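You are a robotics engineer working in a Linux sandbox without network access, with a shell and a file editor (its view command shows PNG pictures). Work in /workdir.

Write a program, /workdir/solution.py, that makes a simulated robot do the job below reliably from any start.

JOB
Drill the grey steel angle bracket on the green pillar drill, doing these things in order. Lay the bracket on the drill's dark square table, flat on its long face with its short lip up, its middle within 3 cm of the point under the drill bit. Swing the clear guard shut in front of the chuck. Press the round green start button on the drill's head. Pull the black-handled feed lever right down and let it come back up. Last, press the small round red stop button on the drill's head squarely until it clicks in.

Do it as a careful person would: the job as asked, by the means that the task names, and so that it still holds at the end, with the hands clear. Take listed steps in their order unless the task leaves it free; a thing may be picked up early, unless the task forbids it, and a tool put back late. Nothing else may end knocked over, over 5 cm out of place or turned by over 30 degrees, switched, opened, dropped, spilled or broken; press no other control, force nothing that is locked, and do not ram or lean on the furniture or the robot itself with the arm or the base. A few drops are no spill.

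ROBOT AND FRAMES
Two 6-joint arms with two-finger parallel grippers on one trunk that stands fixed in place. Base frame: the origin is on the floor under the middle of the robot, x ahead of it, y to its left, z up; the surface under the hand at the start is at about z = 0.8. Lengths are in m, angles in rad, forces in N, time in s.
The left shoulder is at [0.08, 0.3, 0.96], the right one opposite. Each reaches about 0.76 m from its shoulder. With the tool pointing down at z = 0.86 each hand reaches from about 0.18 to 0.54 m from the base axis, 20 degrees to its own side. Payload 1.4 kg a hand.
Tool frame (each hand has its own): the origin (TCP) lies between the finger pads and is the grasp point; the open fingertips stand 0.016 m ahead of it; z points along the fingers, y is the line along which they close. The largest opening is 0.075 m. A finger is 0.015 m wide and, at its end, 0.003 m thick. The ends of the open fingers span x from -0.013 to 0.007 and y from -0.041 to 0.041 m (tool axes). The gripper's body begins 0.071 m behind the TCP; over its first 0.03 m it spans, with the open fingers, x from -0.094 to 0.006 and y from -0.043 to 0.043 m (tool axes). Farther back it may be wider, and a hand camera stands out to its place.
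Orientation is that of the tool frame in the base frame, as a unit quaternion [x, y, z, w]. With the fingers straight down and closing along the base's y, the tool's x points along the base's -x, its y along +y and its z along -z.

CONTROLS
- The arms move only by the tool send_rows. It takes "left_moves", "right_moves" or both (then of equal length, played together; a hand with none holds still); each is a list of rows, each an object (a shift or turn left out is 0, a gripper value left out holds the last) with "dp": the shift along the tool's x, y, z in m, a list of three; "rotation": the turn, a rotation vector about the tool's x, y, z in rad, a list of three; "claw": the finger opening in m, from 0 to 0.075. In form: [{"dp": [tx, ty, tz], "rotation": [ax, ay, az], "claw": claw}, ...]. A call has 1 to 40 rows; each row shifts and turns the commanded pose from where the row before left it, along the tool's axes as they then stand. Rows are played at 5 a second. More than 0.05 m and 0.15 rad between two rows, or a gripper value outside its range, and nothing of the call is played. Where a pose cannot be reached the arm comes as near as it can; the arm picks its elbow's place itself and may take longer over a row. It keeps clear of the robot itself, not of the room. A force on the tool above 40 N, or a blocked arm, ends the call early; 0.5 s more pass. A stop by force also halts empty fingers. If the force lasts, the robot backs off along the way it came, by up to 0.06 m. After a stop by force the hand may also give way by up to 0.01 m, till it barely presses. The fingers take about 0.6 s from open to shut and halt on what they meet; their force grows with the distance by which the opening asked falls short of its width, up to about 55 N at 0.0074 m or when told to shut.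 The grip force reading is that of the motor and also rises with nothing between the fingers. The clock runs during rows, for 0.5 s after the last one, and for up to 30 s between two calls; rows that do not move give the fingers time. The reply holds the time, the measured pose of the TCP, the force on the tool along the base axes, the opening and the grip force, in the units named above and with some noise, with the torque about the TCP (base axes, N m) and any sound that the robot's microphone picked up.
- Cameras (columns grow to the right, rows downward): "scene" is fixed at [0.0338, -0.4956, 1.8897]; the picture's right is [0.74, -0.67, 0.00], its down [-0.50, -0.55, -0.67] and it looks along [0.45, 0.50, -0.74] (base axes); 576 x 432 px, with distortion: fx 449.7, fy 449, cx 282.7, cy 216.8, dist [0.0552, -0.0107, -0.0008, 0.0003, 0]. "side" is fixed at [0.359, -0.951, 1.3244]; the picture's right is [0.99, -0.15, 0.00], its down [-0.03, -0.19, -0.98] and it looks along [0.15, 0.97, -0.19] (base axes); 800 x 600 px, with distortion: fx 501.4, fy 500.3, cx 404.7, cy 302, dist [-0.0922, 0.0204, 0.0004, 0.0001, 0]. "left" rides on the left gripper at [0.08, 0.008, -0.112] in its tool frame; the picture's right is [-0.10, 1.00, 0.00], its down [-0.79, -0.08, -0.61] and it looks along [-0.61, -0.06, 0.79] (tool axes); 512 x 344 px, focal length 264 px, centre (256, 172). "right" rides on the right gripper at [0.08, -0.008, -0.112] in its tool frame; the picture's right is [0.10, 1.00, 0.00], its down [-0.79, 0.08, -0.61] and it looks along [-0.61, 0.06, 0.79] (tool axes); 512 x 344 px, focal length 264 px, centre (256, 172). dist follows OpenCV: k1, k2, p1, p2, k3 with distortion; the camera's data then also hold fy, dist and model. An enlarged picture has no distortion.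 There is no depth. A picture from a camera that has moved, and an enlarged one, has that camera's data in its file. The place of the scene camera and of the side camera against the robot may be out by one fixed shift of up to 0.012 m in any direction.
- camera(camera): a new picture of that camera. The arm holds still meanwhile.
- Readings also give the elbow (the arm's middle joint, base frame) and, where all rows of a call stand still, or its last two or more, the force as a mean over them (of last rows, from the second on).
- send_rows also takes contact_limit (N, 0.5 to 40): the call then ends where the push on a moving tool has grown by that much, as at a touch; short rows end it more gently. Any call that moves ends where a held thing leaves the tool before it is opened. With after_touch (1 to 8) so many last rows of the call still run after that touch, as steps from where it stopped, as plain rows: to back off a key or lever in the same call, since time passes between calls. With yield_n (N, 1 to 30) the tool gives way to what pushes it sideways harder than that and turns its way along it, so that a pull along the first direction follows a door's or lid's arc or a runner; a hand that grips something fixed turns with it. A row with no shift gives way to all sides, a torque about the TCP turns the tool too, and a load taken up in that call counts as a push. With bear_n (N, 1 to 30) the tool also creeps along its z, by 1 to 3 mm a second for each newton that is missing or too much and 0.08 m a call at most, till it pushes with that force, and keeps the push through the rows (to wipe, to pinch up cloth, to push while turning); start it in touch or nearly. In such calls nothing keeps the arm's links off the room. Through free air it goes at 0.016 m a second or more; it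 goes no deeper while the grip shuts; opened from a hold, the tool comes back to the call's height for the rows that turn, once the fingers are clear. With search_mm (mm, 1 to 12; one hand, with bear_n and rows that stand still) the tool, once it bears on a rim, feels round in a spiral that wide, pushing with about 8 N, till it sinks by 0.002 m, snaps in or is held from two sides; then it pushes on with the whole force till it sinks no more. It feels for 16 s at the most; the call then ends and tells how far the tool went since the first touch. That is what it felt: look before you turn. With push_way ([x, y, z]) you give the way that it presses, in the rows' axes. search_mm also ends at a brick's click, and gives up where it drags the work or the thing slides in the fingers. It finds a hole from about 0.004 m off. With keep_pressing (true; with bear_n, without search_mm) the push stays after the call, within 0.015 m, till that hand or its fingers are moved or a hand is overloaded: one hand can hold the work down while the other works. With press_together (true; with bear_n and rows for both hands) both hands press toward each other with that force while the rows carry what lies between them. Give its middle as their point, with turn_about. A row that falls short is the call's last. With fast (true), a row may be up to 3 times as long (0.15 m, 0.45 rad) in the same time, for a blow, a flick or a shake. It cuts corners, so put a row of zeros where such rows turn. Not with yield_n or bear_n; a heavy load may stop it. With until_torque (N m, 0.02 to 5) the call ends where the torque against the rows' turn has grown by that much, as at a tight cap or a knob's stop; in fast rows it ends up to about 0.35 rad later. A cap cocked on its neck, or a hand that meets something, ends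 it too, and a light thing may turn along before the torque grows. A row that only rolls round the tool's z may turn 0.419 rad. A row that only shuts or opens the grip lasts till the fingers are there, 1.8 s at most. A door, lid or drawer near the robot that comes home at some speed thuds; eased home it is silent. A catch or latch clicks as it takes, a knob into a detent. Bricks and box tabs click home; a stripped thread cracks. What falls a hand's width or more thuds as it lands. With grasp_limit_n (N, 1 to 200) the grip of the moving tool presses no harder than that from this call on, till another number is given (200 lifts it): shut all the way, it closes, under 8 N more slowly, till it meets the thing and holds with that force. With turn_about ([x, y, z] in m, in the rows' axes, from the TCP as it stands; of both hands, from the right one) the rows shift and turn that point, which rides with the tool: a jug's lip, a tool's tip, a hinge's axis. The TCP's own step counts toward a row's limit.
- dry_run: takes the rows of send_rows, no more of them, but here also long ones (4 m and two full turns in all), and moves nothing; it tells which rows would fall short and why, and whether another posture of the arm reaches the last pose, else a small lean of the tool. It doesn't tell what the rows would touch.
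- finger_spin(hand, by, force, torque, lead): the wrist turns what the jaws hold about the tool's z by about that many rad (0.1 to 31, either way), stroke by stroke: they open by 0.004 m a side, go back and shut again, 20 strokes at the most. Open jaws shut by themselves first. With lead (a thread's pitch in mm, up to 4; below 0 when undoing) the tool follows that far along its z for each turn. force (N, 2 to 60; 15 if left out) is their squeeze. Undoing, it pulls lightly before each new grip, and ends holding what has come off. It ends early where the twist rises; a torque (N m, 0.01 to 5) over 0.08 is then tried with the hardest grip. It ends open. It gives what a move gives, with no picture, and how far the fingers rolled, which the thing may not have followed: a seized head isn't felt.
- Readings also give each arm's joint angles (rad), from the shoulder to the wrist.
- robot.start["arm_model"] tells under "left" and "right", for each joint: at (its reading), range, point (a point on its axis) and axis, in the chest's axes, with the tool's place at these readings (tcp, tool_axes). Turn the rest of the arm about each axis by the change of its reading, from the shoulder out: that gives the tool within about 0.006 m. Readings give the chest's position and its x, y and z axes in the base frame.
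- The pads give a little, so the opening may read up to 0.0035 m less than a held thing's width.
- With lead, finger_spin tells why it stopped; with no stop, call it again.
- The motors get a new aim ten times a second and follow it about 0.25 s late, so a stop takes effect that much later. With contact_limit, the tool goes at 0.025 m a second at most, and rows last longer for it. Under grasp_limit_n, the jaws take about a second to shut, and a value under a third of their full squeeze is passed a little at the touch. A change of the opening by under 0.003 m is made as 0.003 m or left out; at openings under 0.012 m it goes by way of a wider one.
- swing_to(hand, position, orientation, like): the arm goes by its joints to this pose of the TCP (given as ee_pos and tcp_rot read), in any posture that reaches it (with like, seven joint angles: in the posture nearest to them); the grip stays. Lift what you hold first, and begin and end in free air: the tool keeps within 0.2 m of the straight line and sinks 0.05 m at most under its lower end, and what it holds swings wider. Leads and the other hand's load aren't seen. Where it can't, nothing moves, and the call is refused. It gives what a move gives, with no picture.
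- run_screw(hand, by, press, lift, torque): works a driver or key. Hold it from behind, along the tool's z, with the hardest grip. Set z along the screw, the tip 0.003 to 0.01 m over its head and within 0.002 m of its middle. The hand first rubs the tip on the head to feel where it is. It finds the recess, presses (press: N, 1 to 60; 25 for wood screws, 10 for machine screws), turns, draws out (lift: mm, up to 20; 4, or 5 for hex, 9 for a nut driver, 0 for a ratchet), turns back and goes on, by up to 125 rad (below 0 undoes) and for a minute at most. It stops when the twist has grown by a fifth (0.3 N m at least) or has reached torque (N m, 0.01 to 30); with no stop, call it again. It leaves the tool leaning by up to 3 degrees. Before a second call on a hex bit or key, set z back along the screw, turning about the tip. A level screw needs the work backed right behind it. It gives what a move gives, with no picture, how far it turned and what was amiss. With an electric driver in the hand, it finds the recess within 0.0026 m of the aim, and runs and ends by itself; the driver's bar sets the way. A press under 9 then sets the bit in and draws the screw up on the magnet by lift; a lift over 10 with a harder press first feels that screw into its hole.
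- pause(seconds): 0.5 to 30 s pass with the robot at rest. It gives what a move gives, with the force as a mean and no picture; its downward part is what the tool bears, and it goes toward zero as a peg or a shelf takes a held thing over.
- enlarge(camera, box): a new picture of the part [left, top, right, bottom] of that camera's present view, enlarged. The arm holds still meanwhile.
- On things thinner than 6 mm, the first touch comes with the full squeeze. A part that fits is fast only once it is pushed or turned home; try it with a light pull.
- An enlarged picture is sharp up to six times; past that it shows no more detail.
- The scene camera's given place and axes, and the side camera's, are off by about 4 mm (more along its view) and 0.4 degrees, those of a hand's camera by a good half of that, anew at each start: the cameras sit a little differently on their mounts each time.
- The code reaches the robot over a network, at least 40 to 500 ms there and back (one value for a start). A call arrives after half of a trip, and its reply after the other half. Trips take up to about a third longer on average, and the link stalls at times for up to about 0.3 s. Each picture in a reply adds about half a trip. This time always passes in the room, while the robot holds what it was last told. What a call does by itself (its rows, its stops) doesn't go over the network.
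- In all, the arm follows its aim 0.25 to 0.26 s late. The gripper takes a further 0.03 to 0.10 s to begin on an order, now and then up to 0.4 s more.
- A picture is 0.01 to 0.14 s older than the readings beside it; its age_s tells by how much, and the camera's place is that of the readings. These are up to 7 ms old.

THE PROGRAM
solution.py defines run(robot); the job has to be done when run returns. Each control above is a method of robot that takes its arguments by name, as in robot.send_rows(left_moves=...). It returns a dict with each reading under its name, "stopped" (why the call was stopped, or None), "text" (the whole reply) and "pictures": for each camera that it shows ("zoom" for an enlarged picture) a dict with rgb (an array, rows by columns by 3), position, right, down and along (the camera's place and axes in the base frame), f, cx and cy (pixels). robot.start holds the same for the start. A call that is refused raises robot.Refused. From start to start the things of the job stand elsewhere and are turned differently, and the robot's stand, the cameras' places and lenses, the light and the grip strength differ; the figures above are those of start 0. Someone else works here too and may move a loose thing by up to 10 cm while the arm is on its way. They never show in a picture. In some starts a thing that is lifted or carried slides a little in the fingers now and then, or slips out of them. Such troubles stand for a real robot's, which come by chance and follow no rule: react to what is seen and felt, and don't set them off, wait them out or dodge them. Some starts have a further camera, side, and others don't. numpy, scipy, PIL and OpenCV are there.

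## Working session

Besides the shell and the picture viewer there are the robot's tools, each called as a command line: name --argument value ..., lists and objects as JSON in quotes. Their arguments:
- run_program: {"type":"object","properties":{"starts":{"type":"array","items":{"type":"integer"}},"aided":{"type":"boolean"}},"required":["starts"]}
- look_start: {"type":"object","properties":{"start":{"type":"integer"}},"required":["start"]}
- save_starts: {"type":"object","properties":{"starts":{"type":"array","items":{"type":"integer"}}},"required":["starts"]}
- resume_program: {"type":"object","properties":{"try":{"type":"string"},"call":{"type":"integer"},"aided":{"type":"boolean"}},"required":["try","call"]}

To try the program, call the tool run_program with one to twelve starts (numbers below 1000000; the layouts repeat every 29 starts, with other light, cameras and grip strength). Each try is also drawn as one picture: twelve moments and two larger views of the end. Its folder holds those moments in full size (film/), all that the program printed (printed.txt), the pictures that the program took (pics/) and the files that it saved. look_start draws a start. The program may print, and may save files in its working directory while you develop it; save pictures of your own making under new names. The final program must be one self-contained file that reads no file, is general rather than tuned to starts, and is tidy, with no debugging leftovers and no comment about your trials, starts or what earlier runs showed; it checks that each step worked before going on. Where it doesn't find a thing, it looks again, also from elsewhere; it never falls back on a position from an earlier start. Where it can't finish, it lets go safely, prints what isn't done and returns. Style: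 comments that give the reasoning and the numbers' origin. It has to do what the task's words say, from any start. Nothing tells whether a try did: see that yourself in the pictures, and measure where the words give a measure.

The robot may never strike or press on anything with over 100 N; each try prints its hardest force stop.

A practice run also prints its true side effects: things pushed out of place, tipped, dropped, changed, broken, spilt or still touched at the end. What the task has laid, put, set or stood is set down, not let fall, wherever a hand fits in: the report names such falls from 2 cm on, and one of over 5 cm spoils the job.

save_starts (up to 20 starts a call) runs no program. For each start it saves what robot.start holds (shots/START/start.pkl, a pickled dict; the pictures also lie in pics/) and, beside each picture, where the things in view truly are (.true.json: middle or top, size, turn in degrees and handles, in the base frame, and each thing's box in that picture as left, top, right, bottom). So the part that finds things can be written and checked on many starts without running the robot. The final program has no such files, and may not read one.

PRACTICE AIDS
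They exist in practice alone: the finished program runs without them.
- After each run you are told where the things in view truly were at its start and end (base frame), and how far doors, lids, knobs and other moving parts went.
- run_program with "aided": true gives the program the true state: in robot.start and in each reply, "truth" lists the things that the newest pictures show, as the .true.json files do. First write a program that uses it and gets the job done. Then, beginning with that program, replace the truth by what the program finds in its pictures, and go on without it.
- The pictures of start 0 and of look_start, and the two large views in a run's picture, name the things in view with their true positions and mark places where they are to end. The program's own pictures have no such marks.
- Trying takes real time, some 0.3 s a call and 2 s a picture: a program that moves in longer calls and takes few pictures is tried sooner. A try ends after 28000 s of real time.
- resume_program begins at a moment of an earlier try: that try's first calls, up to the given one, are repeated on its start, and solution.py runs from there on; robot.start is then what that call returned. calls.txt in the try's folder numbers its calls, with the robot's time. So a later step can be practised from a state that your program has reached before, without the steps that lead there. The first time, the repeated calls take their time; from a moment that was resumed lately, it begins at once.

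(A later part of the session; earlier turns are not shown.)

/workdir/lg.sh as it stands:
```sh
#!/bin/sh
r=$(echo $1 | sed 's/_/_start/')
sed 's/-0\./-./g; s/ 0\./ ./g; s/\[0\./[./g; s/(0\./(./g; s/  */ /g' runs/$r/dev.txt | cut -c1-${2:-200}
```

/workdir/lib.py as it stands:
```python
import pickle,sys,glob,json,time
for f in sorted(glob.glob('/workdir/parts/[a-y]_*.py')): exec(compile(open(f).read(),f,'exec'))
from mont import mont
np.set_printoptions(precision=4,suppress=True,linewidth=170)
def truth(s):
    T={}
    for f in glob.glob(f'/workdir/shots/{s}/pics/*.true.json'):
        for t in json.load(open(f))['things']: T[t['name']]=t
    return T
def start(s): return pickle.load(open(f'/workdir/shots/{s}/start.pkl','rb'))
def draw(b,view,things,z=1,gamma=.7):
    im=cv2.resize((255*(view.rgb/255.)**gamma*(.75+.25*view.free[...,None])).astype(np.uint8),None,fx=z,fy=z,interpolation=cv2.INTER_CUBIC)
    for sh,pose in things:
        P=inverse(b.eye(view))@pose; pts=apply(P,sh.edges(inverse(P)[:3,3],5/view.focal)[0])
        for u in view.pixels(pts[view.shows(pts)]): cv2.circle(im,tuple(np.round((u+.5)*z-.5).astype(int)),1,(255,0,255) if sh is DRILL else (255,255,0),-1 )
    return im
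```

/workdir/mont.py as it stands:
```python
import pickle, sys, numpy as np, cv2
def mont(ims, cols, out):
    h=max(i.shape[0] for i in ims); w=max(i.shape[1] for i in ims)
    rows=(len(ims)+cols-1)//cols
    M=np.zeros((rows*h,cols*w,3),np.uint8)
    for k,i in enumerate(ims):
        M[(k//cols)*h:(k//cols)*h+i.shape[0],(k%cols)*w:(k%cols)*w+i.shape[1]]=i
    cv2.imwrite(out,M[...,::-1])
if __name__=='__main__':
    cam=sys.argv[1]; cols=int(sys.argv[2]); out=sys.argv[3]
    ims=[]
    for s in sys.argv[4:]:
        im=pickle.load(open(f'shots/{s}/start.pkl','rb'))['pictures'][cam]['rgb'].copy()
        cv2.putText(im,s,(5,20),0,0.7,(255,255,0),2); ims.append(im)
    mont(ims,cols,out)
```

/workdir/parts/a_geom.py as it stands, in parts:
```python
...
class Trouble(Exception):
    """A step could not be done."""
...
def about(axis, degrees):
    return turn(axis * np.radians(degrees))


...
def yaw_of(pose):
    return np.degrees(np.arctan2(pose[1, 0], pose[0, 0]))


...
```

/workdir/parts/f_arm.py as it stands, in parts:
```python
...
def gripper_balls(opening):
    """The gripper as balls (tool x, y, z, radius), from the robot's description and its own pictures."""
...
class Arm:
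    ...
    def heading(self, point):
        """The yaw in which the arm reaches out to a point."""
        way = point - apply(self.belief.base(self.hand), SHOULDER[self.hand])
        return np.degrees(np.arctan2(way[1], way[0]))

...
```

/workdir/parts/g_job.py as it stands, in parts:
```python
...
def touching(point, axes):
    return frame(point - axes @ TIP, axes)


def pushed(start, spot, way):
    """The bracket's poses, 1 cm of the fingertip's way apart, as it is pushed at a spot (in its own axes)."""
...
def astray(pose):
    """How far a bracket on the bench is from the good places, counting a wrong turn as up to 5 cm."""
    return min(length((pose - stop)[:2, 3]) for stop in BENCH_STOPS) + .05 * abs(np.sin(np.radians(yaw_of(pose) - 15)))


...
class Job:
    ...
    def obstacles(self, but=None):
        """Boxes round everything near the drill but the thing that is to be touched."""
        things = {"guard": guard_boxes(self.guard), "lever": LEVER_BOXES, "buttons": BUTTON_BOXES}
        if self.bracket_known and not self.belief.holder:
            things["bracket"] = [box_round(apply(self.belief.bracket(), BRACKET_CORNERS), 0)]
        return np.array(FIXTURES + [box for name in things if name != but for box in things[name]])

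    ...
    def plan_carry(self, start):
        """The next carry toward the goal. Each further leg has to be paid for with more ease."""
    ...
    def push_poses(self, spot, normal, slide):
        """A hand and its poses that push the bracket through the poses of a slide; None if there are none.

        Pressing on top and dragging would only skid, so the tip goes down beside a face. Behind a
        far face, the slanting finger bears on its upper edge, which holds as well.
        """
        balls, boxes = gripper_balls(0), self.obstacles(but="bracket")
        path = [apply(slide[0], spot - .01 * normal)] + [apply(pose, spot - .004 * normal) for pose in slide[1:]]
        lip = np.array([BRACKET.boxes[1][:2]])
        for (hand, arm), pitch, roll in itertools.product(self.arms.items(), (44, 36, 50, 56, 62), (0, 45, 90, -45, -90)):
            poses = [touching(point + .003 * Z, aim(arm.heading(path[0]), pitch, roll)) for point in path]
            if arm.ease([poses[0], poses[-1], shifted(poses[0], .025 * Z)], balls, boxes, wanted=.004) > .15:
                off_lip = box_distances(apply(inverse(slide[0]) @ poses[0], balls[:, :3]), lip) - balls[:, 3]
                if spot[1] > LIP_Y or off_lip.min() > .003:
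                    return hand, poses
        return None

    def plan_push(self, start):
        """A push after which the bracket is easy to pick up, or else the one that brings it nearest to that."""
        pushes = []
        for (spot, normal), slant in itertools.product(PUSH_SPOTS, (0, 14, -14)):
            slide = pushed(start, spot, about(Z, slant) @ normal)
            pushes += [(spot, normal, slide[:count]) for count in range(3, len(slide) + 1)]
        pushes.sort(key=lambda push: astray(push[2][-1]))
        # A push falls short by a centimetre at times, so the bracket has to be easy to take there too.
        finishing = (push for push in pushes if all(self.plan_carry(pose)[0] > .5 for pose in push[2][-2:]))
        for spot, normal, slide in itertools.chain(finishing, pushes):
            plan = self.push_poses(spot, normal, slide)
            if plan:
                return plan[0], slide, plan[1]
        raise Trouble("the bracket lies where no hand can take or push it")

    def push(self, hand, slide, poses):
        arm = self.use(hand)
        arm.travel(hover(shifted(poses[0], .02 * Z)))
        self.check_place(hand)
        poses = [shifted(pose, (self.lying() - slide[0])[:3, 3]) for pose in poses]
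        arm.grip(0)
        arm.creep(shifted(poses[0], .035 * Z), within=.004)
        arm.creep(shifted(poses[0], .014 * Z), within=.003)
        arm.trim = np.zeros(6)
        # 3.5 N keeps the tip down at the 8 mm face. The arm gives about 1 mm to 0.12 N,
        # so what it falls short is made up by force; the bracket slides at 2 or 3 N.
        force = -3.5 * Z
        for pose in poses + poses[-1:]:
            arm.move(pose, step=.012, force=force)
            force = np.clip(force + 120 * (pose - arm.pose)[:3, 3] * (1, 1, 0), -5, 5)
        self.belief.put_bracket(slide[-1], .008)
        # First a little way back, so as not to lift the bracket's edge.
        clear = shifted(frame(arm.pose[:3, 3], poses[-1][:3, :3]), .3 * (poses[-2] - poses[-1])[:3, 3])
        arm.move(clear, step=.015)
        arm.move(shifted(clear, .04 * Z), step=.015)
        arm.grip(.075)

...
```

View /workdir/runs/020_start3/pics/000_side.png

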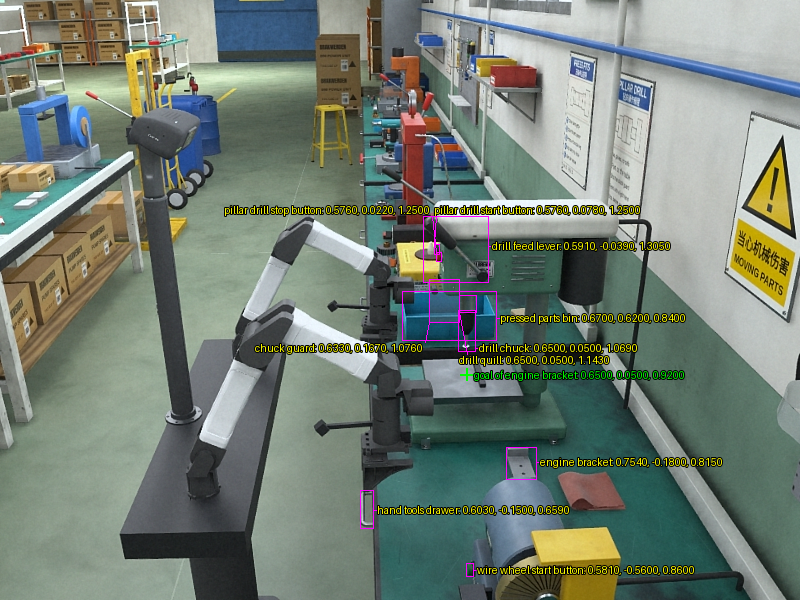

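```bash
cd /workdir && cat solution.py; cat runs/019_start3/printed.txt | tail -30; ls runs
```

```text
import sys; sys.path.insert(0,'/workdir')
import harness, lib
from lib import *
def drag(self,hand,axes,by,press):
    px=self.robot; arm=self.use(hand)
    def true(): return np.array(px.T['engine bracket']['centre'])
    for roll,pitch,by,press in ((90,58,(0,-.03,0),6),(90,58,(0,.03,0),9),(0,53,(0,-.03,0),6),(45,58,(0,.03,0),6),(90,58,(-.02,0,0),10),(0,53,(-.02,0,0),10),(45,58,(-.02,0,0),10)):
        spot=(0.002,.006,.008); by=np.array(by)
        p=apply(self.lying(),spot); axes=aim(arm.heading(p),pitch,roll)
        arm.grip(.075); arm.travel(touching(p + (-.02,0,.06), axes)); self.spot_bracket(self.hand_view(hand)); t0=true()
        start = touching(apply(self.lying(), spot), axes)
        arm.grip(0); arm.creep(shifted(start, .008 * Z)); arm.trim = np.zeros(6); o=[]; pull=np.zeros(3)
        try:
            for f in np.linspace(0,press,5)[1:]: arm.move(start, force=-f * Z,step=.045,settle=False)
            for leg in (.33,.67,1):
                pose=shifted(start,by*leg); arm.move(pose,force=pull-press*Z,step=.045,settle=False)
                pull+=150*(pose-arm.pose)[:3,3]*(1,1,0)
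                o+=[((arm.pose-pose)[:3,3]*1000).round()]
            o+=[px.log[-1][2]['right_force']]
        except Trouble as t: o.append(str(t)[40:90])
        lifted = frame(arm.pose[:3, 3], axes); arm.move(lifted, step=.015); arm.move(shifted(lifted, .04 * Z), step=.015); arm.confirm_command()
        self.hand_view(hand); print(roll,pitch,by,press,*o,((true()-t0)*1000).round())
        self.belief.put_bracket(shifted(self.lying(),true()-t0),.008)
    raise KeyError
lib.Job.drag=drag
run=harness.resume('015_start3',11)
90 58 [ 0.   -0.03  0.  ] 6 [-3.  7. -3.] [-0. -3. -3.] [ 0. -2. -2.] [1.0, 0.6, 5.4] [ 0. -4.  0.]
90 58 [0.   0.03 0.  ] 9 ow 1 (right hand): the arm was blocked (hand on so [0. 0. 0.]
0 53 [ 0.   -0.03  0.  ] 6 [-0.  4. -2.] [-0.  7. -3.] [ 0. 12. -4.] [4.1, 3.9, 5.2] [-1. -5.  0.]
45 58 [0.   0.03 0.  ] 6 [-1. -5. -0.] [-3.  2. -0.] [-2. -2.  0.] [-8.2, -1.0, 6.6] [0. 0. 0.]
90 58 [-0.02  0.    0.  ] 10 ow 1 (right hand): the arm was blocked (hand on so [0. 0. 0.]
0 53 [-0.02  0.    0.  ] 10 ow 1 (right hand): the force on the tool passed it [0. 0. 0.]
45 58 [-0.02  0.    0.  ] 10 ow 1 (right hand): the arm was blocked (hand on so [0. 0. 0.]
['g_job.py", line 476, in lay_bracket', '  File "solution.py", line 24, in drag', 'KeyError']
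calls 138 t 188.2 cpu 14
003_start28
003_start4
004_start2
005_start4
006_start6
007_start12
008_start13
008_start41
008_start8
009_start6
010_start6
011_start6
012_start6
013_start6
014_start1
014_start10
014_start17
015_start1
015_start24
015_start28
015_start3
016_start3
017_start3
018_start3
019_start3
020_start3
```

```bash
cd /workdir && tail -12 runs/018_start3/printed.txt; tail -12 runs/017_start3/printed.txt; ./lg.sh 015_28 170 | head -30
```

```text
90 58 0.004 6 0 [ 2.  1. -2.] [5.5, 0.8, 2.6] [ 3. -1. -3.] [7.1, 1.1, 2.7] [-6. -1.  0.]
45 58 0.004 6 0 [ 5. -2.  0.] [9.2, 1.4, 3.3] [ 4. -2.  0.] [7.7, 0.5, 3.9] [0. 0. 0.]
90 50 0.004 5 0.25 [-1.  3. -2.] [7.6, -0.2, 3.9] [-0.  2. -3.] [5.5, 0.3, 4.3] [-1.  0.  0.]
0 53 0.0 6 0 [ 3.  0. -1.] [8.1, 1.2, 5.3] [ 4. -1. -1.] [10.4, 1.8, 4.8] [-1.  0.  0.]
90 56 0.031 4 0 [5. 0. 3.] [11.3, 1.2, 0.5] [ 5. -0.  2.] [9.5, 0.7, 1.3] [-13.  -1.   0.]
45 58 0.031 4 0 [ 7. -1.  4.] [10.3, 1.1, 2.5] [ 7. -2.  4.] [10.5, 1.0, 0.8] [-15.  -1.   0.]
0 50 0.0 5 0 [5. 1. 0.] [8.1, 1.1, 4.8] [ 4. -0. -0.] [7.2, 0.5, 4.7] [-1.  0.  0.]
['g_job.py", line 476, in lay_bracket', '  File "solution.py", line 21, in drag', 'KeyError']
calls 120 t 178.4 cpu 13
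7 0.4 ['the right hand was stopped: stopped in row 2 (right hand): the arm was blocked (hand on so'] [-0.001  0.     0.   ]
10 0 ['the right hand was stopped: stopped in row 7 (right hand): the arm was blocked (hand on so'] [0. 0. 0.]
10 0.4 ['the right hand was stopped: stopped in row 7 (right hand): the arm was blocked (hand on so'] [0. 0. 0.]
13 0.4 ['the right hand was stopped: stopped in row 9 (right hand): the arm was blocked (hand on so'] [0. 0. 0.]
['g_job.py", line 476, in lay_bracket', '  File "solution.py", line 20, in drag', 'KeyError']
calls 69 t 105.0 cpu 8
#6 t17 find_bracket 
#6 t17 finish 
 gauge #7 scene q0.91 [. . .] [. . .]
 spot True [.88, .83, .81] (.208 .069 -.077 y0) true (.112 -.170 -.120 y0 t0)
PRINT Trying again: the bracket lies where no hand can take or drag it
#7 t17 recover 
#7 t17 find_bracket 
 gauge #9 right q0.96 [-2.3 -2.4 -1.1] [-10. 20. -12.]
 gauge #12 left q0.99 [-.2 -1.2 -1. ] [-8. -1. -3.]
#12 t39 finish 
 gauge #14 scene q0.90 [. . .] [. . .]
 spot True [.92, .81] (.208 .069 -.077 y0) true (.112 -.170 -.120 y0 t0)
PRINT Trying again: the bracket lies where no hand can take or drag it
#14 t42 recover 
#14 t42 find_bracket 
#14 t42 finish 
 gauge #15 scene q0.91 [. . .] [. . .]
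 spot True [.89, .84] (.208 .069 -.077 y0) true (.112 -.170 -.120 y0 t0)
PRINT Trying again: the bracket lies where no hand can take or drag it
#15 t42 recover 
#15 t42 find_bracket 
#15 t42 finish 
 gauge #16 scene q0.92 [. . .] [. . .]
 spot True [.94, .8] (.208 .069 -.077 y0) true (.112 -.170 -.120 y0 t0)
PRINT Trying again: the bracket lies where no hand can take or drag it
#16 t42 recover 
#16 t42 find_bracket 
#16 t42 finish 
 gauge #17 scene q0.93 [. . .] [. . .]
 spot True [.9, .83] (.208 .069 -.077 y0) true (.112 -.170 -.120 y0 t0)
```

```bash
cd /workdir && python3 - <<'E'
p='parts/g_job.py'; s=open(p).read()
s=s.replace('''        balls, boxes = gripper_balls(0), self.obstacles(but="bracket")
        path =''','''        balls, boxes = gripper_balls(0), self.obstacles(but="bracket")
        balls = balls[balls[:, 2] < .01]    # the very tip is to touch the bench
        path =''')
s=s.replace('(44, 36, 50, 56, 62), (0, 45, 90, -45, -90)','(44, 36, 48, 52, 56, 60, 64), (0, 45, -45, 90, -90)')
s=s.replace('touching(point + .003 * Z, aim(arm.heading(path[0])','touching(point + .002 * Z, aim(arm.heading(path[0])')
s=s.replace('wanted=.004) > .15','wanted=.004) > .3')
open(p,'w').write(s)
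E
OMP_NUM_THREADS=1 timeout 550 python3 t2.py
```

```text
1 (-.029 -.176 0) PUSHr 35,20 6cm p44 r0 (-.081 -.197 15) PUSHr 35,8 6cm p44 r0 (-.139 -.212 15) r0/66 1.0T l0/74 1.0G 3s
3 (.104 -.230 0) PUSHr 35,20 6cm p60 r90 (.052 -.251 15) r0/50 1.0T l0/74 1.0G 0s
12 (-.058 -.172 0) PUSHr -34,-33 2cm p44 r0 (-.048 -.173 15) PUSHr 34,20 6cm p44 r45 (-.093 -.206 30) PUSHr 35,8 6cm p44 r0 (-.141 -.241 16) r0/66 1.0T l0/74 1.0G 5s
15 (-.036 -.177 0) PUSHr 35,20 6cm p44 r0 (-.088 -.198 15) PUSHr 35,8 6cm p44 r0 (-.146 -.213 15) r0/66 1.0T l0/74 1.0G 3s
22 (.098 -.229 0) PUSHr 35,21 6cm p56 r90 (.046 -.250 15) r0/50 1.0T l0/74 1.0G 0s
24 (-.141 -.165 0) PUSHr 35,8 6cm p44 r0 (-.197 -.160 14) l0/74 1.0G 0s
26 (-.089 -.186 0) PUSHr 35,21 6cm p44 r0 (-.141 -.207 15) l0/74 0.8G 1s
28 (.112 -.170 0) PUSHr -35,-32 2cm p44 r-90 (.122 -.171 15) PUSHr -34,8 2cm p56 r90 (.141 -.171 15) PUSHr -34,8 2cm p60 r90 (.161 -.171 15) FAIL 14s
```

```bash
cd /workdir && python3 - <<'E'
p='parts/g_job.py'; s=open(p).read()
a=s.index('    def plan_push(self, start):'); b=s.index('    def push(self, hand, slide, poses):')
s=s[:a]+'''    def plan_push(self, start):
        """The first of a short series of pushes after which the bracket is easy to pick up (best-first search)."""
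        def pushes_from(pose, done):
            for (spot, normal), slant in itertools.product(PUSH_SPOTS, (0, 14, -14)):
                slide = pushed(pose, spot, about(Z, slant) @ normal)
                for count in range(3, len(slide) + 1):
                    # One more push has to gain 2 cm to be worth while.
                    yield astray(slide[count - 1]) + .02 * len(done), done, (spot, normal, slide[:count])

        waiting, seen, nearest = list(pushes_from(start, [])), set(), (astray(start), None)
        while waiting and len(seen) < 60:
            waiting.sort(key=lambda item: -item[0])
            _, done, (spot, normal, slide) = waiting.pop()
            cell = (*np.round(slide[-1][:2, 3] / .012), round(yaw_of(slide[-1]) / 10))
            plan = cell not in seen and self.push_poses(spot, normal, slide)
            if plan:
                seen.add(cell)
                series = done + [(plan[0], slide, plan[1])]
                # A push falls short by a centimetre at times, so the bracket has to be easy to take there too.
                if all(self.plan_carry(pose)[0] > .5 for pose in slide[-2:]):
                    return series[0]
                nearest = min(nearest, (astray(slide[-1]), series[0]), key=lambda item: item[0])
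                waiting += pushes_from(slide[-1], series)
        if nearest[1] is None:
            raise Trouble("the bracket lies where no hand can take or push it")
        return nearest[1]

'''+s[b:]
open(p,'w').write(s)
E
OMP_NUM_THREADS=1 timeout 550 python3 t2.py
```

```text
1 (-.029 -.176 0) PUSHr 35,20 6cm p44 r0 (-.081 -.197 15) PUSHr 35,8 6cm p44 r0 (-.139 -.212 15) r0/66 1.0T l0/74 1.0G 1s
3 (.104 -.230 0) PUSHr 35,20 6cm p60 r90 (.052 -.251 15) r0/50 1.0T l0/74 1.0G 0s
12 (-.058 -.172 0) PUSHr -34,-33 2cm p44 r0 (-.048 -.173 15) PUSHr 34,20 6cm p44 r45 (-.093 -.206 30) PUSHr 35,8 6cm p44 r0 (-.141 -.241 16) r0/66 1.0T l0/74 1.0G 2s
15 (-.036 -.177 0) PUSHr 35,20 6cm p44 r0 (-.088 -.198 15) PUSHr 35,8 6cm p44 r0 (-.146 -.213 15) r0/66 1.0T l0/74 1.0G 0s
22 (.098 -.229 0) PUSHr 35,21 6cm p56 r90 (.046 -.250 15) r0/50 1.0T l0/74 1.0G 0s
24 (-.141 -.165 0) PUSHr 35,8 6cm p44 r0 (-.197 -.160 14) l0/74 1.0G 0s
26 (-.089 -.186 0) PUSHr 35,21 6cm p44 r0 (-.141 -.207 15) l0/74 0.8G 1s
28 (.112 -.170 0) PUSHr 35,-33 3cm p60 r90 (.096 -.172 -21) PUSHr 34,7 6cm p60 r90 (.040 -.172 -21) PUSHr 34,20 6cm p48 r90 (-.008 -.168 6) PUSHr 34,21 6cm p44 r45 (-.057 -.194 21) l0/46 1.0T l0/74 1.0G 10s
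```

```bash
cd /workdir && printf "import sys; sys.path.insert(0,'/workdir')\nfrom harness import run\n" > solution.py && cat rs.py lg.sh vs.py
```

```text
import sys,glob,re
# compact digest of a batch of runs
for d in sorted(glob.glob('runs/%s_start*'%sys.argv[1])):
    L=open(d+'/dev.txt').read().split('\n'); print('==',d[5:])
    for l in L:
        l=re.sub(r'(?<![\d])0\.',".",l); l=re.sub(' +',' ',l)
        m=re.search(r'gauge #\d+ \w+ q([\d.]+)',l)
        if m and (float(m.group(1))>.62 or 'all' not in sys.argv): continue
        if re.search(r'heard: click|panel|lever up True|switch|finish|pull_lever|set_down|find_bracket|shut_guard|guard True (90|0) |push . \[2\. \. \.\]|PRINT The br',l): continue
        if l.startswith(' lev '): w=l.split(); l=' lev '+' '.join(w[10:-10:2]+w[-13:-9:2]+w[-1:])
        if l: print(l[:170])
#!/bin/sh
r=$(echo $1 | sed 's/_/_start/')
sed 's/-0\./-./g; s/ 0\./ ./g; s/\[0\./[./g; s/(0\./(./g; s/  */ /g' runs/$r/dev.txt | cut -c1-${2:-200}
import sys,pickle,cv2,glob
from mont import mont
sc=float(sys.argv[2]); ims=[]
for a in sys.argv[3:]:
    r,ks=a.split(':'); S=pickle.load(open('runs/%s_start%s/shots.pkl'%tuple(r.split('_')),'rb'))
    ims+=[cv2.resize(cv2.imdecode(S[k],1),None,fx=sc,fy=sc,interpolation=cv2.INTER_AREA) for k in ([int(k) for k in ks.split(',')] if ks else list(S))]
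mont(ims,int(sys.argv[1]),'v/a.png')
```

run_program --starts '[1,3,12,28]' --aided true

```text
start 1: the program ran to its end; ended at 394 s after 234 calls; force stops 0; side effects: none; picture: runs/021_start1/film.png
truly, at the start (base frame, m): engine bracket middle [0.671, -0.176, 0.815], turned 90.0 degrees; drill table top [0.7, 0.0, 0.92], turned -90.0 degrees; chuck guard middle [0.683, 0.117, 1.076], turned to 90.0 degrees (shut 0.0, open 100.0); pillar drill start button middle [0.626, 0.028, 1.25], slid to -0.0 (shut 0.0, open 0.004); drill feed lever middle [0.641, -0.089, 1.305], turned to -0.0 degrees (shut 0.0, open 100.0); pillar drill stop button middle [0.626, -0.028, 1.25], slid to -0.0 (shut 0.0, open 0.004); hand tools drawer middle [0.653, -0.2, 0.659], slid to 0.0 (shut 0.0, open 0.359); pressed parts bin middle [0.72, 0.57, 0.84], turned -90.0 degrees; wire wheel stop button middle [0.631, -0.665, 0.86], slid to -0.0 (shut 0.0, open 0.004)
truly, at the end (base frame, m): engine bracket middle [0.691, 0.001, 0.935], turned 93.0 degrees; drill table top [0.7, 0.0, 0.92], turned -90.0 degrees; chuck guard middle [0.664, 0.014, 1.076], turned to 0.0 degrees (shut 0.0, open 100.0); pillar drill start button middle [0.626, 0.028, 1.25], slid to -0.0 (shut 0.0, open 0.004); drill feed lever middle [0.641, -0.089, 1.305], turned to -0.0 degrees (shut 0.0, open 100.0); pillar drill stop button middle [0.626, -0.028, 1.25], slid to -0.0 (shut 0.0, open 0.004); wire wheel start button middle [0.631, -0.61, 0.86], slid to -0.0 (shut 0.0, open 0.004); wire wheel stop button middle [0.631, -0.665, 0.86], slid to -0.0 (shut 0.0, open 0.004)
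truly, parts that move: chuck guard turns from 0 (shut) to 100 (open) degrees: 90 at the start, 0 to 90 on the way, 0 at the end; pillar drill start button slides from 0 (shut) to 4 (open) mm: -0 at the start, -0 to 3.6 on the way, -0 at the end; drill feed lever turns from 0 (shut) to 100 (open) degrees: -0 at the start, -0 to 80.1 on the way, -0 at the end; pillar drill stop button slides from 0 (shut) to 4 (open) mm: -0 at the start, -0 to 4 on the way, -0 at the end; hand tools drawer slides from 0 (shut) to 359 (open) mm: 0 at the start, 0 to 0 on the way, 0 at the end; wire wheel stop button slides from 0 (shut) to 4 (open) mm: -0 at the start, -0 to -0 on the way, -0 at the end; drill chuck turns from 0 (shut) to 360 (open) degrees: 0 at the start, 0 to 300536 on the way, 300536 at the end; drill quill slides from 0 (shut) to 80 (open) mm: -0 at the start, -0 to 64.1 on the way, -0 at the end
Trying again: the bracket has been moved
The bracket is drilled and the drill is stopped.
calls 235 t 393.7 cpu 20

start 3: the program ran to its end; ended at 342 s after 217 calls; force stops 0; side effects: none; picture: runs/021_start3/film.png
truly, at the start (base frame, m): engine bracket middle [0.754, -0.18, 0.815], turned 90.0 degrees; drill table top [0.65, 0.05, 0.92], turned -90.0 degrees; chuck guard middle [0.633, 0.167, 1.076], turned to 90.0 degrees (shut 0.0, open 100.0); pillar drill start button middle [0.576, 0.078, 1.25], slid to -0.0 (shut 0.0, open 0.004); drill feed lever middle [0.591, -0.039, 1.305], turned to -0.0 degrees (shut 0.0, open 100.0); pillar drill stop button middle [0.576, 0.022, 1.25], slid to -0.0 (shut 0.0, open 0.004); wire wheel start button middle [0.581, -0.56, 0.86], slid to -0.0 (shut 0.0, open 0.004); hand tools drawer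 middle [0.603, -0.15, 0.659], slid to 0.0 (shut 0.0, open 0.359); drill chuck middle [0.65, 0.05, 1.069], turned to 0.0 degrees (shut 0.0, open 360.0); pressed parts bin middle [0.67, 0.62, 0.84], turned -90.0 degrees; drill quill middle [0.65, 0.05, 1.143], slid to -0.0 (shut 0.0, open 0.08)
truly, at the end (base frame, m): engine bracket middle [0.643, 0.05, 0.935], turned 91.0 degrees; drill table top [0.65, 0.05, 0.92], turned -90.0 degrees; chuck guard middle [0.614, 0.064, 1.076], turned to 0.0 degrees (shut 0.0, open 100.0); pillar drill start button middle [0.576, 0.078, 1.25], slid to -0.0 (shut 0.0, open 0.004); drill feed lever middle [0.591, -0.039, 1.305], turned to -0.0 degrees (shut 0.0, open 100.0); pillar drill stop button middle [0.576, 0.022, 1.25], slid to -0.0 (shut 0.0, open 0.004); wire wheel start button middle [0.581, -0.56, 0.86], slid to -0.0 (shut 0.0, open 0.004)
truly, parts that move: chuck guard turns from 0 (shut) to 100 (open) degrees: 90 at the start, 0 to 90 on the way, 0 at the end; pillar drill start button slides from 0 (shut) to 4 (open) mm: -0 at the start, -0 to 4 on the way, -0 at the end; drill feed lever turns from 0 (shut) to 100 (open) degrees: -0 at the start, -0 to 35.8 on the way, -0 at the end; pillar drill stop button slides from 0 (shut) to 4 (open) mm: -0 at the start, -0 to 4 on the way, -0 at the end; wire wheel start button slides from 0 (shut) to 4 (open) mm: -0 at the start, -0 to -0 on the way, -0 at the end; hand tools drawer slides from 0 (shut) to 359 (open) mm: 0 at the start, 0 to 0 on the way, 0 at the end; drill chuck turns from 0 (shut) to 360 (open) degrees: 0 at the start, 0 to 434011 on the way, 434011 at the end; drill quill slides from 0 (shut) to 80 (open) mm: -0 at the start, -0 to 28.7 on the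 way, -0 at the end
Trying again: the lever did not come right down
Trying again: the lever did not come right down
Giving up: the lever did not come right down
Not done: pull the feed lever; stop the drill; take the hands away
calls 218 t 341.5 cpu 21

start 12: the program ran to its end; ended at 371 s after 190 calls; force stops 0; side effects: none; picture: runs/021_start12/film.png
truly, at the start (base frame, m): engine bracket middle [0.642, -0.172, 0.815], turned 90.0 degrees; drill table top [0.7, 0.0, 0.92], turned -90.0 degrees; chuck guard middle [0.683, 0.117, 1.076], turned to 90.0 degrees (shut 0.0, open 100.0); pillar drill start button middle [0.626, 0.028, 1.25], slid to -0.0 (shut 0.0, open 0.004); drill feed lever middle [0.641, -0.089, 1.305], turned to -0.0 degrees (shut 0.0, open 100.0); pillar drill stop button middle [0.626, -0.028, 1.25], slid to -0.0 (shut 0.0, open 0.004); hand tools drawer middle [0.653, -0.2, 0.659], slid to 0.0 (shut 0.0, open 0.359); wire wheel start button middle [0.631, -0.61, 0.86], slid to -0.0 (shut 0.0, open 0.004); pressed parts bin middle [0.72, 0.57, 0.84], turned -90.0 degrees
truly, at the end (base frame, m): engine bracket middle [0.685, 0.002, 0.935], turned 92.0 degrees; drill table top [0.7, 0.0, 0.92], turned -90.0 degrees; chuck guard middle [0.664, 0.014, 1.076], turned to -0.0 degrees (shut 0.0, open 100.0); pillar drill start button middle [0.626, 0.028, 1.25], slid to -0.0 (shut 0.0, open 0.004); drill feed lever middle [0.641, -0.089, 1.305], turned to -0.0 degrees (shut 0.0, open 100.0); pillar drill stop button middle [0.626, -0.028, 1.25], slid to -0.0 (shut 0.0, open 0.004); wire wheel start button middle [0.631, -0.61, 0.86], slid to -0.0 (shut 0.0, open 0.004)
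truly, parts that move: chuck guard turns from 0 (shut) to 100 (open) degrees: 90 at the start, -0 to 90 on the way, -0 at the end; pillar drill start button slides from 0 (shut) to 4 (open) mm: -0 at the start, -0 to -0 on the way, -0 at the end; drill feed lever turns from 0 (shut) to 100 (open) degrees: -0 at the start, -0 to -0 on the way, -0 at the end; pillar drill stop button slides from 0 (shut) to 4 (open) mm: -0 at the start, -0 to -0 on the way, -0 at the end; hand tools drawer slides from 0 (shut) to 359 (open) mm: 0 at the start, 0 to 0 on the way, 0 at the end; wire wheel start button slides from 0 (shut) to 4 (open) mm: -0 at the start, -0 to -0 on the way, -0 at the end; drill chuck turns from 0 (shut) to 360 (open) degrees: 0 at the start, 0 to 0 on the way, 0 at the end; drill quill slides from 0 (shut) to 80 (open) mm: -0 at the start, -0 to -0 on the way, -0 at the end
Trying again: the bracket has been moved
Trying again: something is in the way of the right hand
Trying again: something is in the way of the right hand
Giving up: something is in the way of the right hand
Not done: start the drill; pull the feed lever; stop the drill; take the hands away
calls 191 t 370.6 cpu 28

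start 28: the program ran to its end; ended at 492 s after 74 calls; force stops 0; side effects: none; picture: runs/021_start28/film.png
truly, at the start (base frame, m): engine bracket middle [0.712, 0.03, 0.815], turned 90.0 degrees; drill table top [0.6, 0.2, 0.92], turned -90.0 degrees; chuck guard middle [0.583, 0.317, 1.076], turned to 90.0 degrees (shut 0.0, open 100.0); pillar drill start button middle [0.526, 0.228, 1.25], slid to -0.0 (shut 0.0, open 0.004); drill feed lever middle [0.541, 0.111, 1.305], turned to -0.0 degrees (shut 0.0, open 100.0); pillar drill stop button middle [0.526, 0.172, 1.25], slid to -0.0 (shut 0.0, open 0.004); wire wheel start button middle [0.531, -0.41, 0.86], slid to -0.0 (shut 0.0, open 0.004); wire wheel stop button middle [0.531, -0.465, 0.86], slid to -0.0 (shut 0.0, open 0.004); drill chuck middle [0.6, 0.2, 1.069], turned to 0.0 degrees (shut 0.0, open 360.0); wire brush wheel middle [0.62, -0.58, 0.96], turned to 0.0 degrees (shut 0.0, open 360.0); drill quill middle [0.6, 0.2, 1.143], slid to -0.0 (shut 0.0, open 0.08); hand tools drawer middle [0.553, 0.0, 0.659], slid to 0.0 (shut 0.0, open 0.359)
truly, at the end (base frame, m): engine bracket middle [0.715, 0.032, 0.815], turned 93.0 degrees; drill table top [0.6, 0.2, 0.92], turned -90.0 degrees; chuck guard middle [0.583, 0.317, 1.076], turned to 90.0 degrees (shut 0.0, open 100.0); pillar drill start button middle [0.526, 0.228, 1.25], slid to -0.0 (shut 0.0, open 0.004); drill feed lever middle [0.541, 0.111, 1.305], turned to -0.0 degrees (shut 0.0, open 100.0); pillar drill stop button middle [0.526, 0.172, 1.25], slid to -0.0 (shut 0.0, open 0.004); wire wheel start button middle [0.531, -0.41, 0.86], slid to -0.0 (shut 0.0, open 0.004); wire wheel stop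 button middle [0.531, -0.465, 0.86], slid to -0.0 (shut 0.0, open 0.004); drill chuck middle [0.6, 0.2, 1.069], turned to 0.0 degrees (shut 0.0, open 360.0); drill quill middle [0.6, 0.2, 1.143], slid to -0.0 (shut 0.0, open 0.08); wire brush wheel middle [0.62, -0.58, 0.96], turned to 0.0 degrees (shut 0.0, open 360.0)
truly, parts that move: chuck guard turns from 0 (shut) to 100 (open) degrees: 90 at the start, 90 to 90 on the way, 90 at the end; pillar drill start button slides from 0 (shut) to 4 (open) mm: -0 at the start, -0 to -0 on the way, -0 at the end; drill feed lever turns from 0 (shut) to 100 (open) degrees: -0 at the start, -0 to -0 on the way, -0 at the end; pillar drill stop button slides from 0 (shut) to 4 (open) mm: -0 at the start, -0 to -0 on the way, -0 at the end; wire wheel start button slides from 0 (shut) to 4 (open) mm: -0 at the start, -0 to -0 on the way, -0 at the end; wire wheel stop button slides from 0 (shut) to 4 (open) mm: -0 at the start, -0 to -0 on the way, -0 at the end; drill chuck turns from 0 (shut) to 360 (open) degrees: 0 at the start, 0 to 0 on the way, 0 at the end; wire brush wheel turns from 0 (shut) to 360 (open) degrees: 0 at the start, 0 to 0 on the way, 0 at the end
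Trying again: the bracket lies where no hand can take or push it
Trying again: the bracket lies where no hand can take or push it
Trying again: the bracket lies where no hand can take or push it
Trying again: the bracket lies where no hand can take or push it
Trying again: the bracket lies where no hand can take or push it
Trying again: the bracket lies where no hand can take or push it
Trying again: the bracket lies where no hand can take or push it
Trying again: the bracket lies where no hand can take or push it
Trying again: the bracket lies where no hand can take or push it
Trying again: the bracket lies where no hand can take or push it
Trying again: the bracket lies where no hand can take or push it
Giving up: the bracket could not be brought under the bit
Not done: lay the bracket under the bit; shut the guard; start the drill; pull the feed lever; stop the drill; take the hands away
calls 75 t 491.5 cpu 578
```

```bash
cd /workdir && ./lg.sh 021_1 150 | grep -v gauge | head -32; echo; ./lg.sh 021_3 330 | grep -E 'push r|lag|lev|!|spot' | tail -32
```

```text
#6 t16 find_bracket 
#6 t16 finish 
 spot True [.86, .86, .7] (-.029 -.176 -.120 y-0) true (-.029 -.176 -.120 y0 t0)
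 spot True [1.0, .8] (-.030 -.177 -.119 y-0) true (-.029 -.176 -.120 y0 t0)
#11 t29 push right at [.035 .021] 6cm to (-.080 -.197 -.120 y15) p44 r0
 spot True [1.0, .66] (-.029 -.177 -.120 y-0) true (-.029 -.176 -.120 y0 t0)
 lag -1,0,1 7,1,1 5,1,0 3,1,0 3,1,0 1,1,0 1,1,0 1,1,0
#34 t62 find_bracket 
 spot True [.95, .74] (-.084 -.175 -.119 y15) true (-.084 -.175 -.120 y15 t0)
 spot True [1.0, .79] (-.087 -.176 -.119 y15) true (-.084 -.175 -.120 y15 t0)
#38 t68 push right at [.035 .008] 6cm to (-.140 -.197 -.120 y1) p44 r0
 spot True [1.0, .64] (-.085 -.178 -.120 y15) true (-.084 -.175 -.120 y15 t0)
 lag -3,0,1 7,5,2 4,4,2 4,2,1 2,1,1 2,0,1 2,0,1 2,0,1
#59 t97 find_bracket 
 spot True [.98, .83] (-.139 -.204 -.119 y14) true (-.137 -.204 -.120 y14 t0)
 spot True [.99, .8] (-.143 -.206 -.119 y14) true (-.137 -.204 -.120 y14 t0)
#63 t102 carry ('right', 0, 74) (-.008 .000 .000 y0)
 spot True [.93, .83] (-.133 -.200 -.120 y13) true (-.137 -.204 -.120 y14 t0)
PRINT Trying again: the bracket has been moved
#65 t106 recover 
#67 t110 find_bracket 
 spot True [.98, .76] (-.139 -.204 -.119 y14) true (-.137 -.204 -.120 y14 t0)
 spot True [.98, .78] (-.143 -.206 -.119 y14) true (-.137 -.204 -.120 y14 t0)
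#71 t116 carry ('right', 0, 66) (-.058 .000 .000 y0)
 spot True [.98, .83] (-.144 -.203 -.120 y14) true (-.137 -.204 -.120 y14 t0)
 grip [.99] (-.107 -.001 .065 y1) [ 1.2 -4.5 .7] moved [ .2 -2.3 .9] [1. . .] true (-.100 -.001 .063 y0 t2)
#91 t149 set_down 
 spot True [.99, .84] (-.057 .000 .001 y-0) true (-.056 .000 .000 y0 t0)
#104 t176 carry ('left', 0, 74) (-.008 .000 .000 y0)
 spot True [.94, .78] (-.057 -.002 -.000 y-1) true (-.056 .000 .000 y0 t0)
 creep l #117 [ 2.8 -.5 -3.9] [-.1 -.8 -.4] trim [ .2 .9 .2 -.4 . .2]
#121 t201 set_down 

 spot True [.9, .9, .9] (.104 -.228 -.120 y-180) true (.104 -.230 -.120 y0 t0)
 spot True [1.0, .83] (.104 -.233 -.119 y-0) true (.104 -.230 -.120 y0 t0)
 spot True [1.0, .8] (.103 -.232 -.119 y0) true (.104 -.230 -.120 y0 t0)
#13 t32 push right at [.035 .021] 6cm to (.052 -.254 -.120 y15) p56 r90
 spot True [.88, .88, .88] (.103 -.233 -.120 y0) true (.104 -.230 -.120 y0 t0)
 lag -2,-2,2 5,-1,2 5,0,2 3,1,2 3,2,1 3,3,1 3,3,1 2,3,1
 spot True [.98, .9] (.041 -.236 -.119 y2) true (.044 -.237 -.120 y1 t0)
 spot True [1.0, .8] (.043 -.238 -.120 y1) true (.044 -.237 -.120 y1 t0)
 spot True [1.0, .82] (.044 -.238 -.120 y1) true (.044 -.237 -.120 y1 t0)
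 spot True [.98, .79] (-.068 -.003 .001 y20) true (-.066 -.002 .000 y20 t0)
 spot True [.92, .84] (-.070 .001 -.000 y23) true (-.066 -.002 .000 y20 t0)
 spot True [1.0, .93] (-.008 .000 .000 y1) true (-.007 .000 .000 y1 t0)
 ! 115 ['heard: click']
 ! 129 ['heard: click']
#134 t208 pull_lever 
 lever up True -.0
PRINT Trying again: the lever did not come right down
#152 t243 pull_lever 
 lever up True -.0
 lev 6/0:2 12/6:2 17/11:1 22/16:1 27/21:1 31/25:1 35/29:2 39/33:2 42/36:2
 ! 175 ['stopped in row 1 (right hand): the held thing left the tool; the commanded pose is now the measured one']
PRINT Trying again: the lever did not come right down
#180 t281 pull_lever 
 lever up True -.0
PRINT Giving up: the lever did not come right down
PRINT Not done: pull the feed lever; stop the drill; take the hands away
 ! 211 ['heard: click']
```

```bash
cd /workdir && ./lg.sh 021_12 150 | grep -v 'gauge.*q.[89]'; echo; ./lg.sh 021_28 150 | grep -v 'gauge.*q.[89]' | head -20
```

```text
#6 t17 find_bracket 
#6 t17 finish 
 gauge #7 scene q0.98 [. . .] [. . .]
 spot True [.84, .84, .84] (-.058 -.171 -.120 y0) true (-.058 -.172 -.120 y0 t0)
 gauge #9 right q0.98 [ 1.9 2.7 -.3] [ . -2. 3.]
 gauge #11 right q0.90 [-.1 .2 -.1] [-3. 5. 1.]
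 spot True [1.0, .8] (-.059 -.173 -.119 y-0) true (-.058 -.172 -.120 y0 t0)
#11 t31 push right at [-.035 -.033] 2cm to (-.048 -.172 -.120 y15) p44 r0
 spot True [.96, .84] (-.060 -.172 -.120 y0) true (-.058 -.172 -.120 y0 t0)
 lag -3,0,5 -2,3,5 -3,4,6 -2,2,6
#28 t56 find_bracket 
 gauge #30 right q0.97 [ .1 -.1 .2] [-2. -2. .]
 spot True [.99, .99, .99] (-.094 -.201 -.119 y18) true (-.094 -.201 -.120 y18 t0)
 gauge #32 right q0.93 [-.2 -.2 . ] [-1. 2. -3.]
 spot True [1.0, .85] (-.095 -.202 -.119 y17) true (-.094 -.201 -.120 y18 t0)
#32 t63 push right at [.035 .008] 6cm to (-.151 -.219 -.120 y18) p44 r0
 spot True [.98, .66] (-.094 -.201 -.120 y17) true (-.094 -.201 -.120 y18 t0)
 lag -3,0,2 7,3,1 6,3,1 5,3,1 4,1,1 2,0,1 3,0,1 2,0,1
#52 t93 find_bracket 
 gauge #54 right q0.97 [ .1 -.1 .1] [-. -2. -2.]
 spot True [.99, .84] (-.153 -.220 -.120 y18) true (-.151 -.220 -.120 y18 t0)
 gauge #56 right q1.00 [-.2 -.1 -.1] [ 2. . -3.]
 spot True [1.0, .85] (-.156 -.222 -.120 y17) true (-.151 -.220 -.120 y18 t0)
#56 t99 carry ('right', 0, 74) (-.008 .000 .000 y0)
 spot True [.94, .94, .94] (-.204 -.225 -.120 y-7) true (-.151 -.220 -.120 y18 t0)
PRINT Trying again: the bracket has been moved
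#58 t103 recover 
#60 t110 find_bracket 
 gauge #62 right q0.96 [ .1 -.1 -. ] [-1. -1. -.]
 spot True [.98, .98, .98] (-.154 -.221 -.120 y18) true (-.151 -.220 -.120 y18 t0)
 gauge #64 right q0.98 [-. -.1 -.1] [ . -. -1.]
 spot True [1.0, .84] (-.157 -.223 -.119 y18) true (-.151 -.220 -.120 y18 t0)
#64 t118 carry ('right', 0, 66) (-.058 .000 .000 y0)
 spot True [1.0, .84] (-.157 -.223 -.120 y17) true (-.151 -.220 -.120 y18 t0)
 gauge #79 right q0.84 [ .2 .3 -.3] [ 1. -1. -.]
 grip [.99] (-.106 .000 .061 y1) [ 1.5 -3.9 .8] moved [ .3 -1.7 .6] [. . 1.] true (-.098 .001 .060 y0 t3)
#84 t154 set_down 
 ! 91 ['right hand out of reach, approached as far as the arm can: row 1 (row 1: the arm is stretched; short by .0 m ']
 gauge #95 left q0.97 [-1. -.2 .7] [ 3. -2. -7.]
 gauge #97 left q0.73 [.1 .1 .2] [ 3. -2. -2.]
 spot True [.96, .8] (-.055 .002 .001 y0) true (-.055 .002 .000 y0 t0)
#97 t182 carry ('left', 0, 74) (-.008 .000 .000 y0)
 spot True [.98, .81] (-.051 -.003 -.000 y-4) true (-.055 .002 .000 y0 t0)
#113 t208 set_down 
#118 t217 find_bracket 
 gauge #121 right q0.97 [.2 .1 .1] [-6. . 3.]
 spot True [1.0, .91] (-.015 .002 .000 y2) true (-.015 .002 .000 y2 t0)
#121 t230 shut_guard 
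 gauge #125 left q0.83 [-.1 -.2 .2] [-1. 2. -2.]
 guard True 90 true 90.0
 ! 139 ['heard: click']
 gauge #143 left q0.78 [ . -. -.1] [1. . .]
 guard True 0 true -.0
#143 t274 switch 
 gauge #147 right q0.92 [ .3 -.3 -.1] [ 1. . -2.]
 panel right False
 gauge #150 right q0.82 [ . .3 -.2] [2. 1. .]
PRINT Trying again: something is in the way of the right hand
#157 t305 recover 
#159 t309 switch 
 gauge #162 right q0.93 [ . -.1 .1] [ 1. 1. -1.]
 panel right False
 gauge #165 right q0.85 [ . .1 -.1] [. 1. 1.]
PRINT Trying again: something is in the way of the right hand
#172 t333 recover 
#174 t336 switch 
 gauge #177 right q0.91 [ .1 -.1 .1] [ 1. . -.]
 panel right False
 gauge #180 right q0.82 [ . .1 -.1] [. 1. 1.]
PRINT Giving up: something is in the way of the right hand
PRINT Not done: start the drill; pull the feed lever; stop the drill; take the hands away
#187 t360 recover 
#189 t364 finish 
calls 191 t 370.6 cpu 28

#6 t17 find_bracket 
#6 t17 finish 
 gauge #7 scene q0.91 [. . .] [. . .]
 spot True [.81, .81, .79] (.112 -.170 -.120 y-0) true (.112 -.170 -.120 y0 t0)
 gauge #9 right q0.96 [-2.3 -2.4 -1. ] [-10. 20. -11.]
 gauge #11 right q0.78 [ .2 -.7 -.4] [ 2. -7. -3.]
 spot True [.99, .85] (.116 -.167 -.119 y-0) true (.112 -.170 -.120 y0 t0)
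#11 t60 push right at [-.035 -.033] 2cm to (.122 -.171 -.120 y14) p48 r90
 spot True [1.0, .78] (.116 -.168 -.120 y-0) true (.112 -.170 -.120 y0 t0)
 lag -4,-5,-2 -7,1,-5 -20,-3,-32 -2,2,-3
#27 t89 find_bracket 
 gauge #29 right q0.86 [ .3 -.2 . ] [ 1. -2. -2.]
 spot True [1.0, .91] (.114 -.169 -.120 y4) true (.115 -.168 -.120 y3 t0)
PRINT Trying again: the bracket lies where no hand can take or push it
#29 t93 recover 
#31 t127 find_bracket 
 gauge #33 right q0.92 [-.1 -.1 -.1] [-. 2. -1.]
 spot True [1.0, .89] (.114 -.169 -.120 y3) true (.115 -.168 -.120 y3 t0)
PRINT Trying again: the bracket lies where no hand can take or push it
#33 t129 recover 
```

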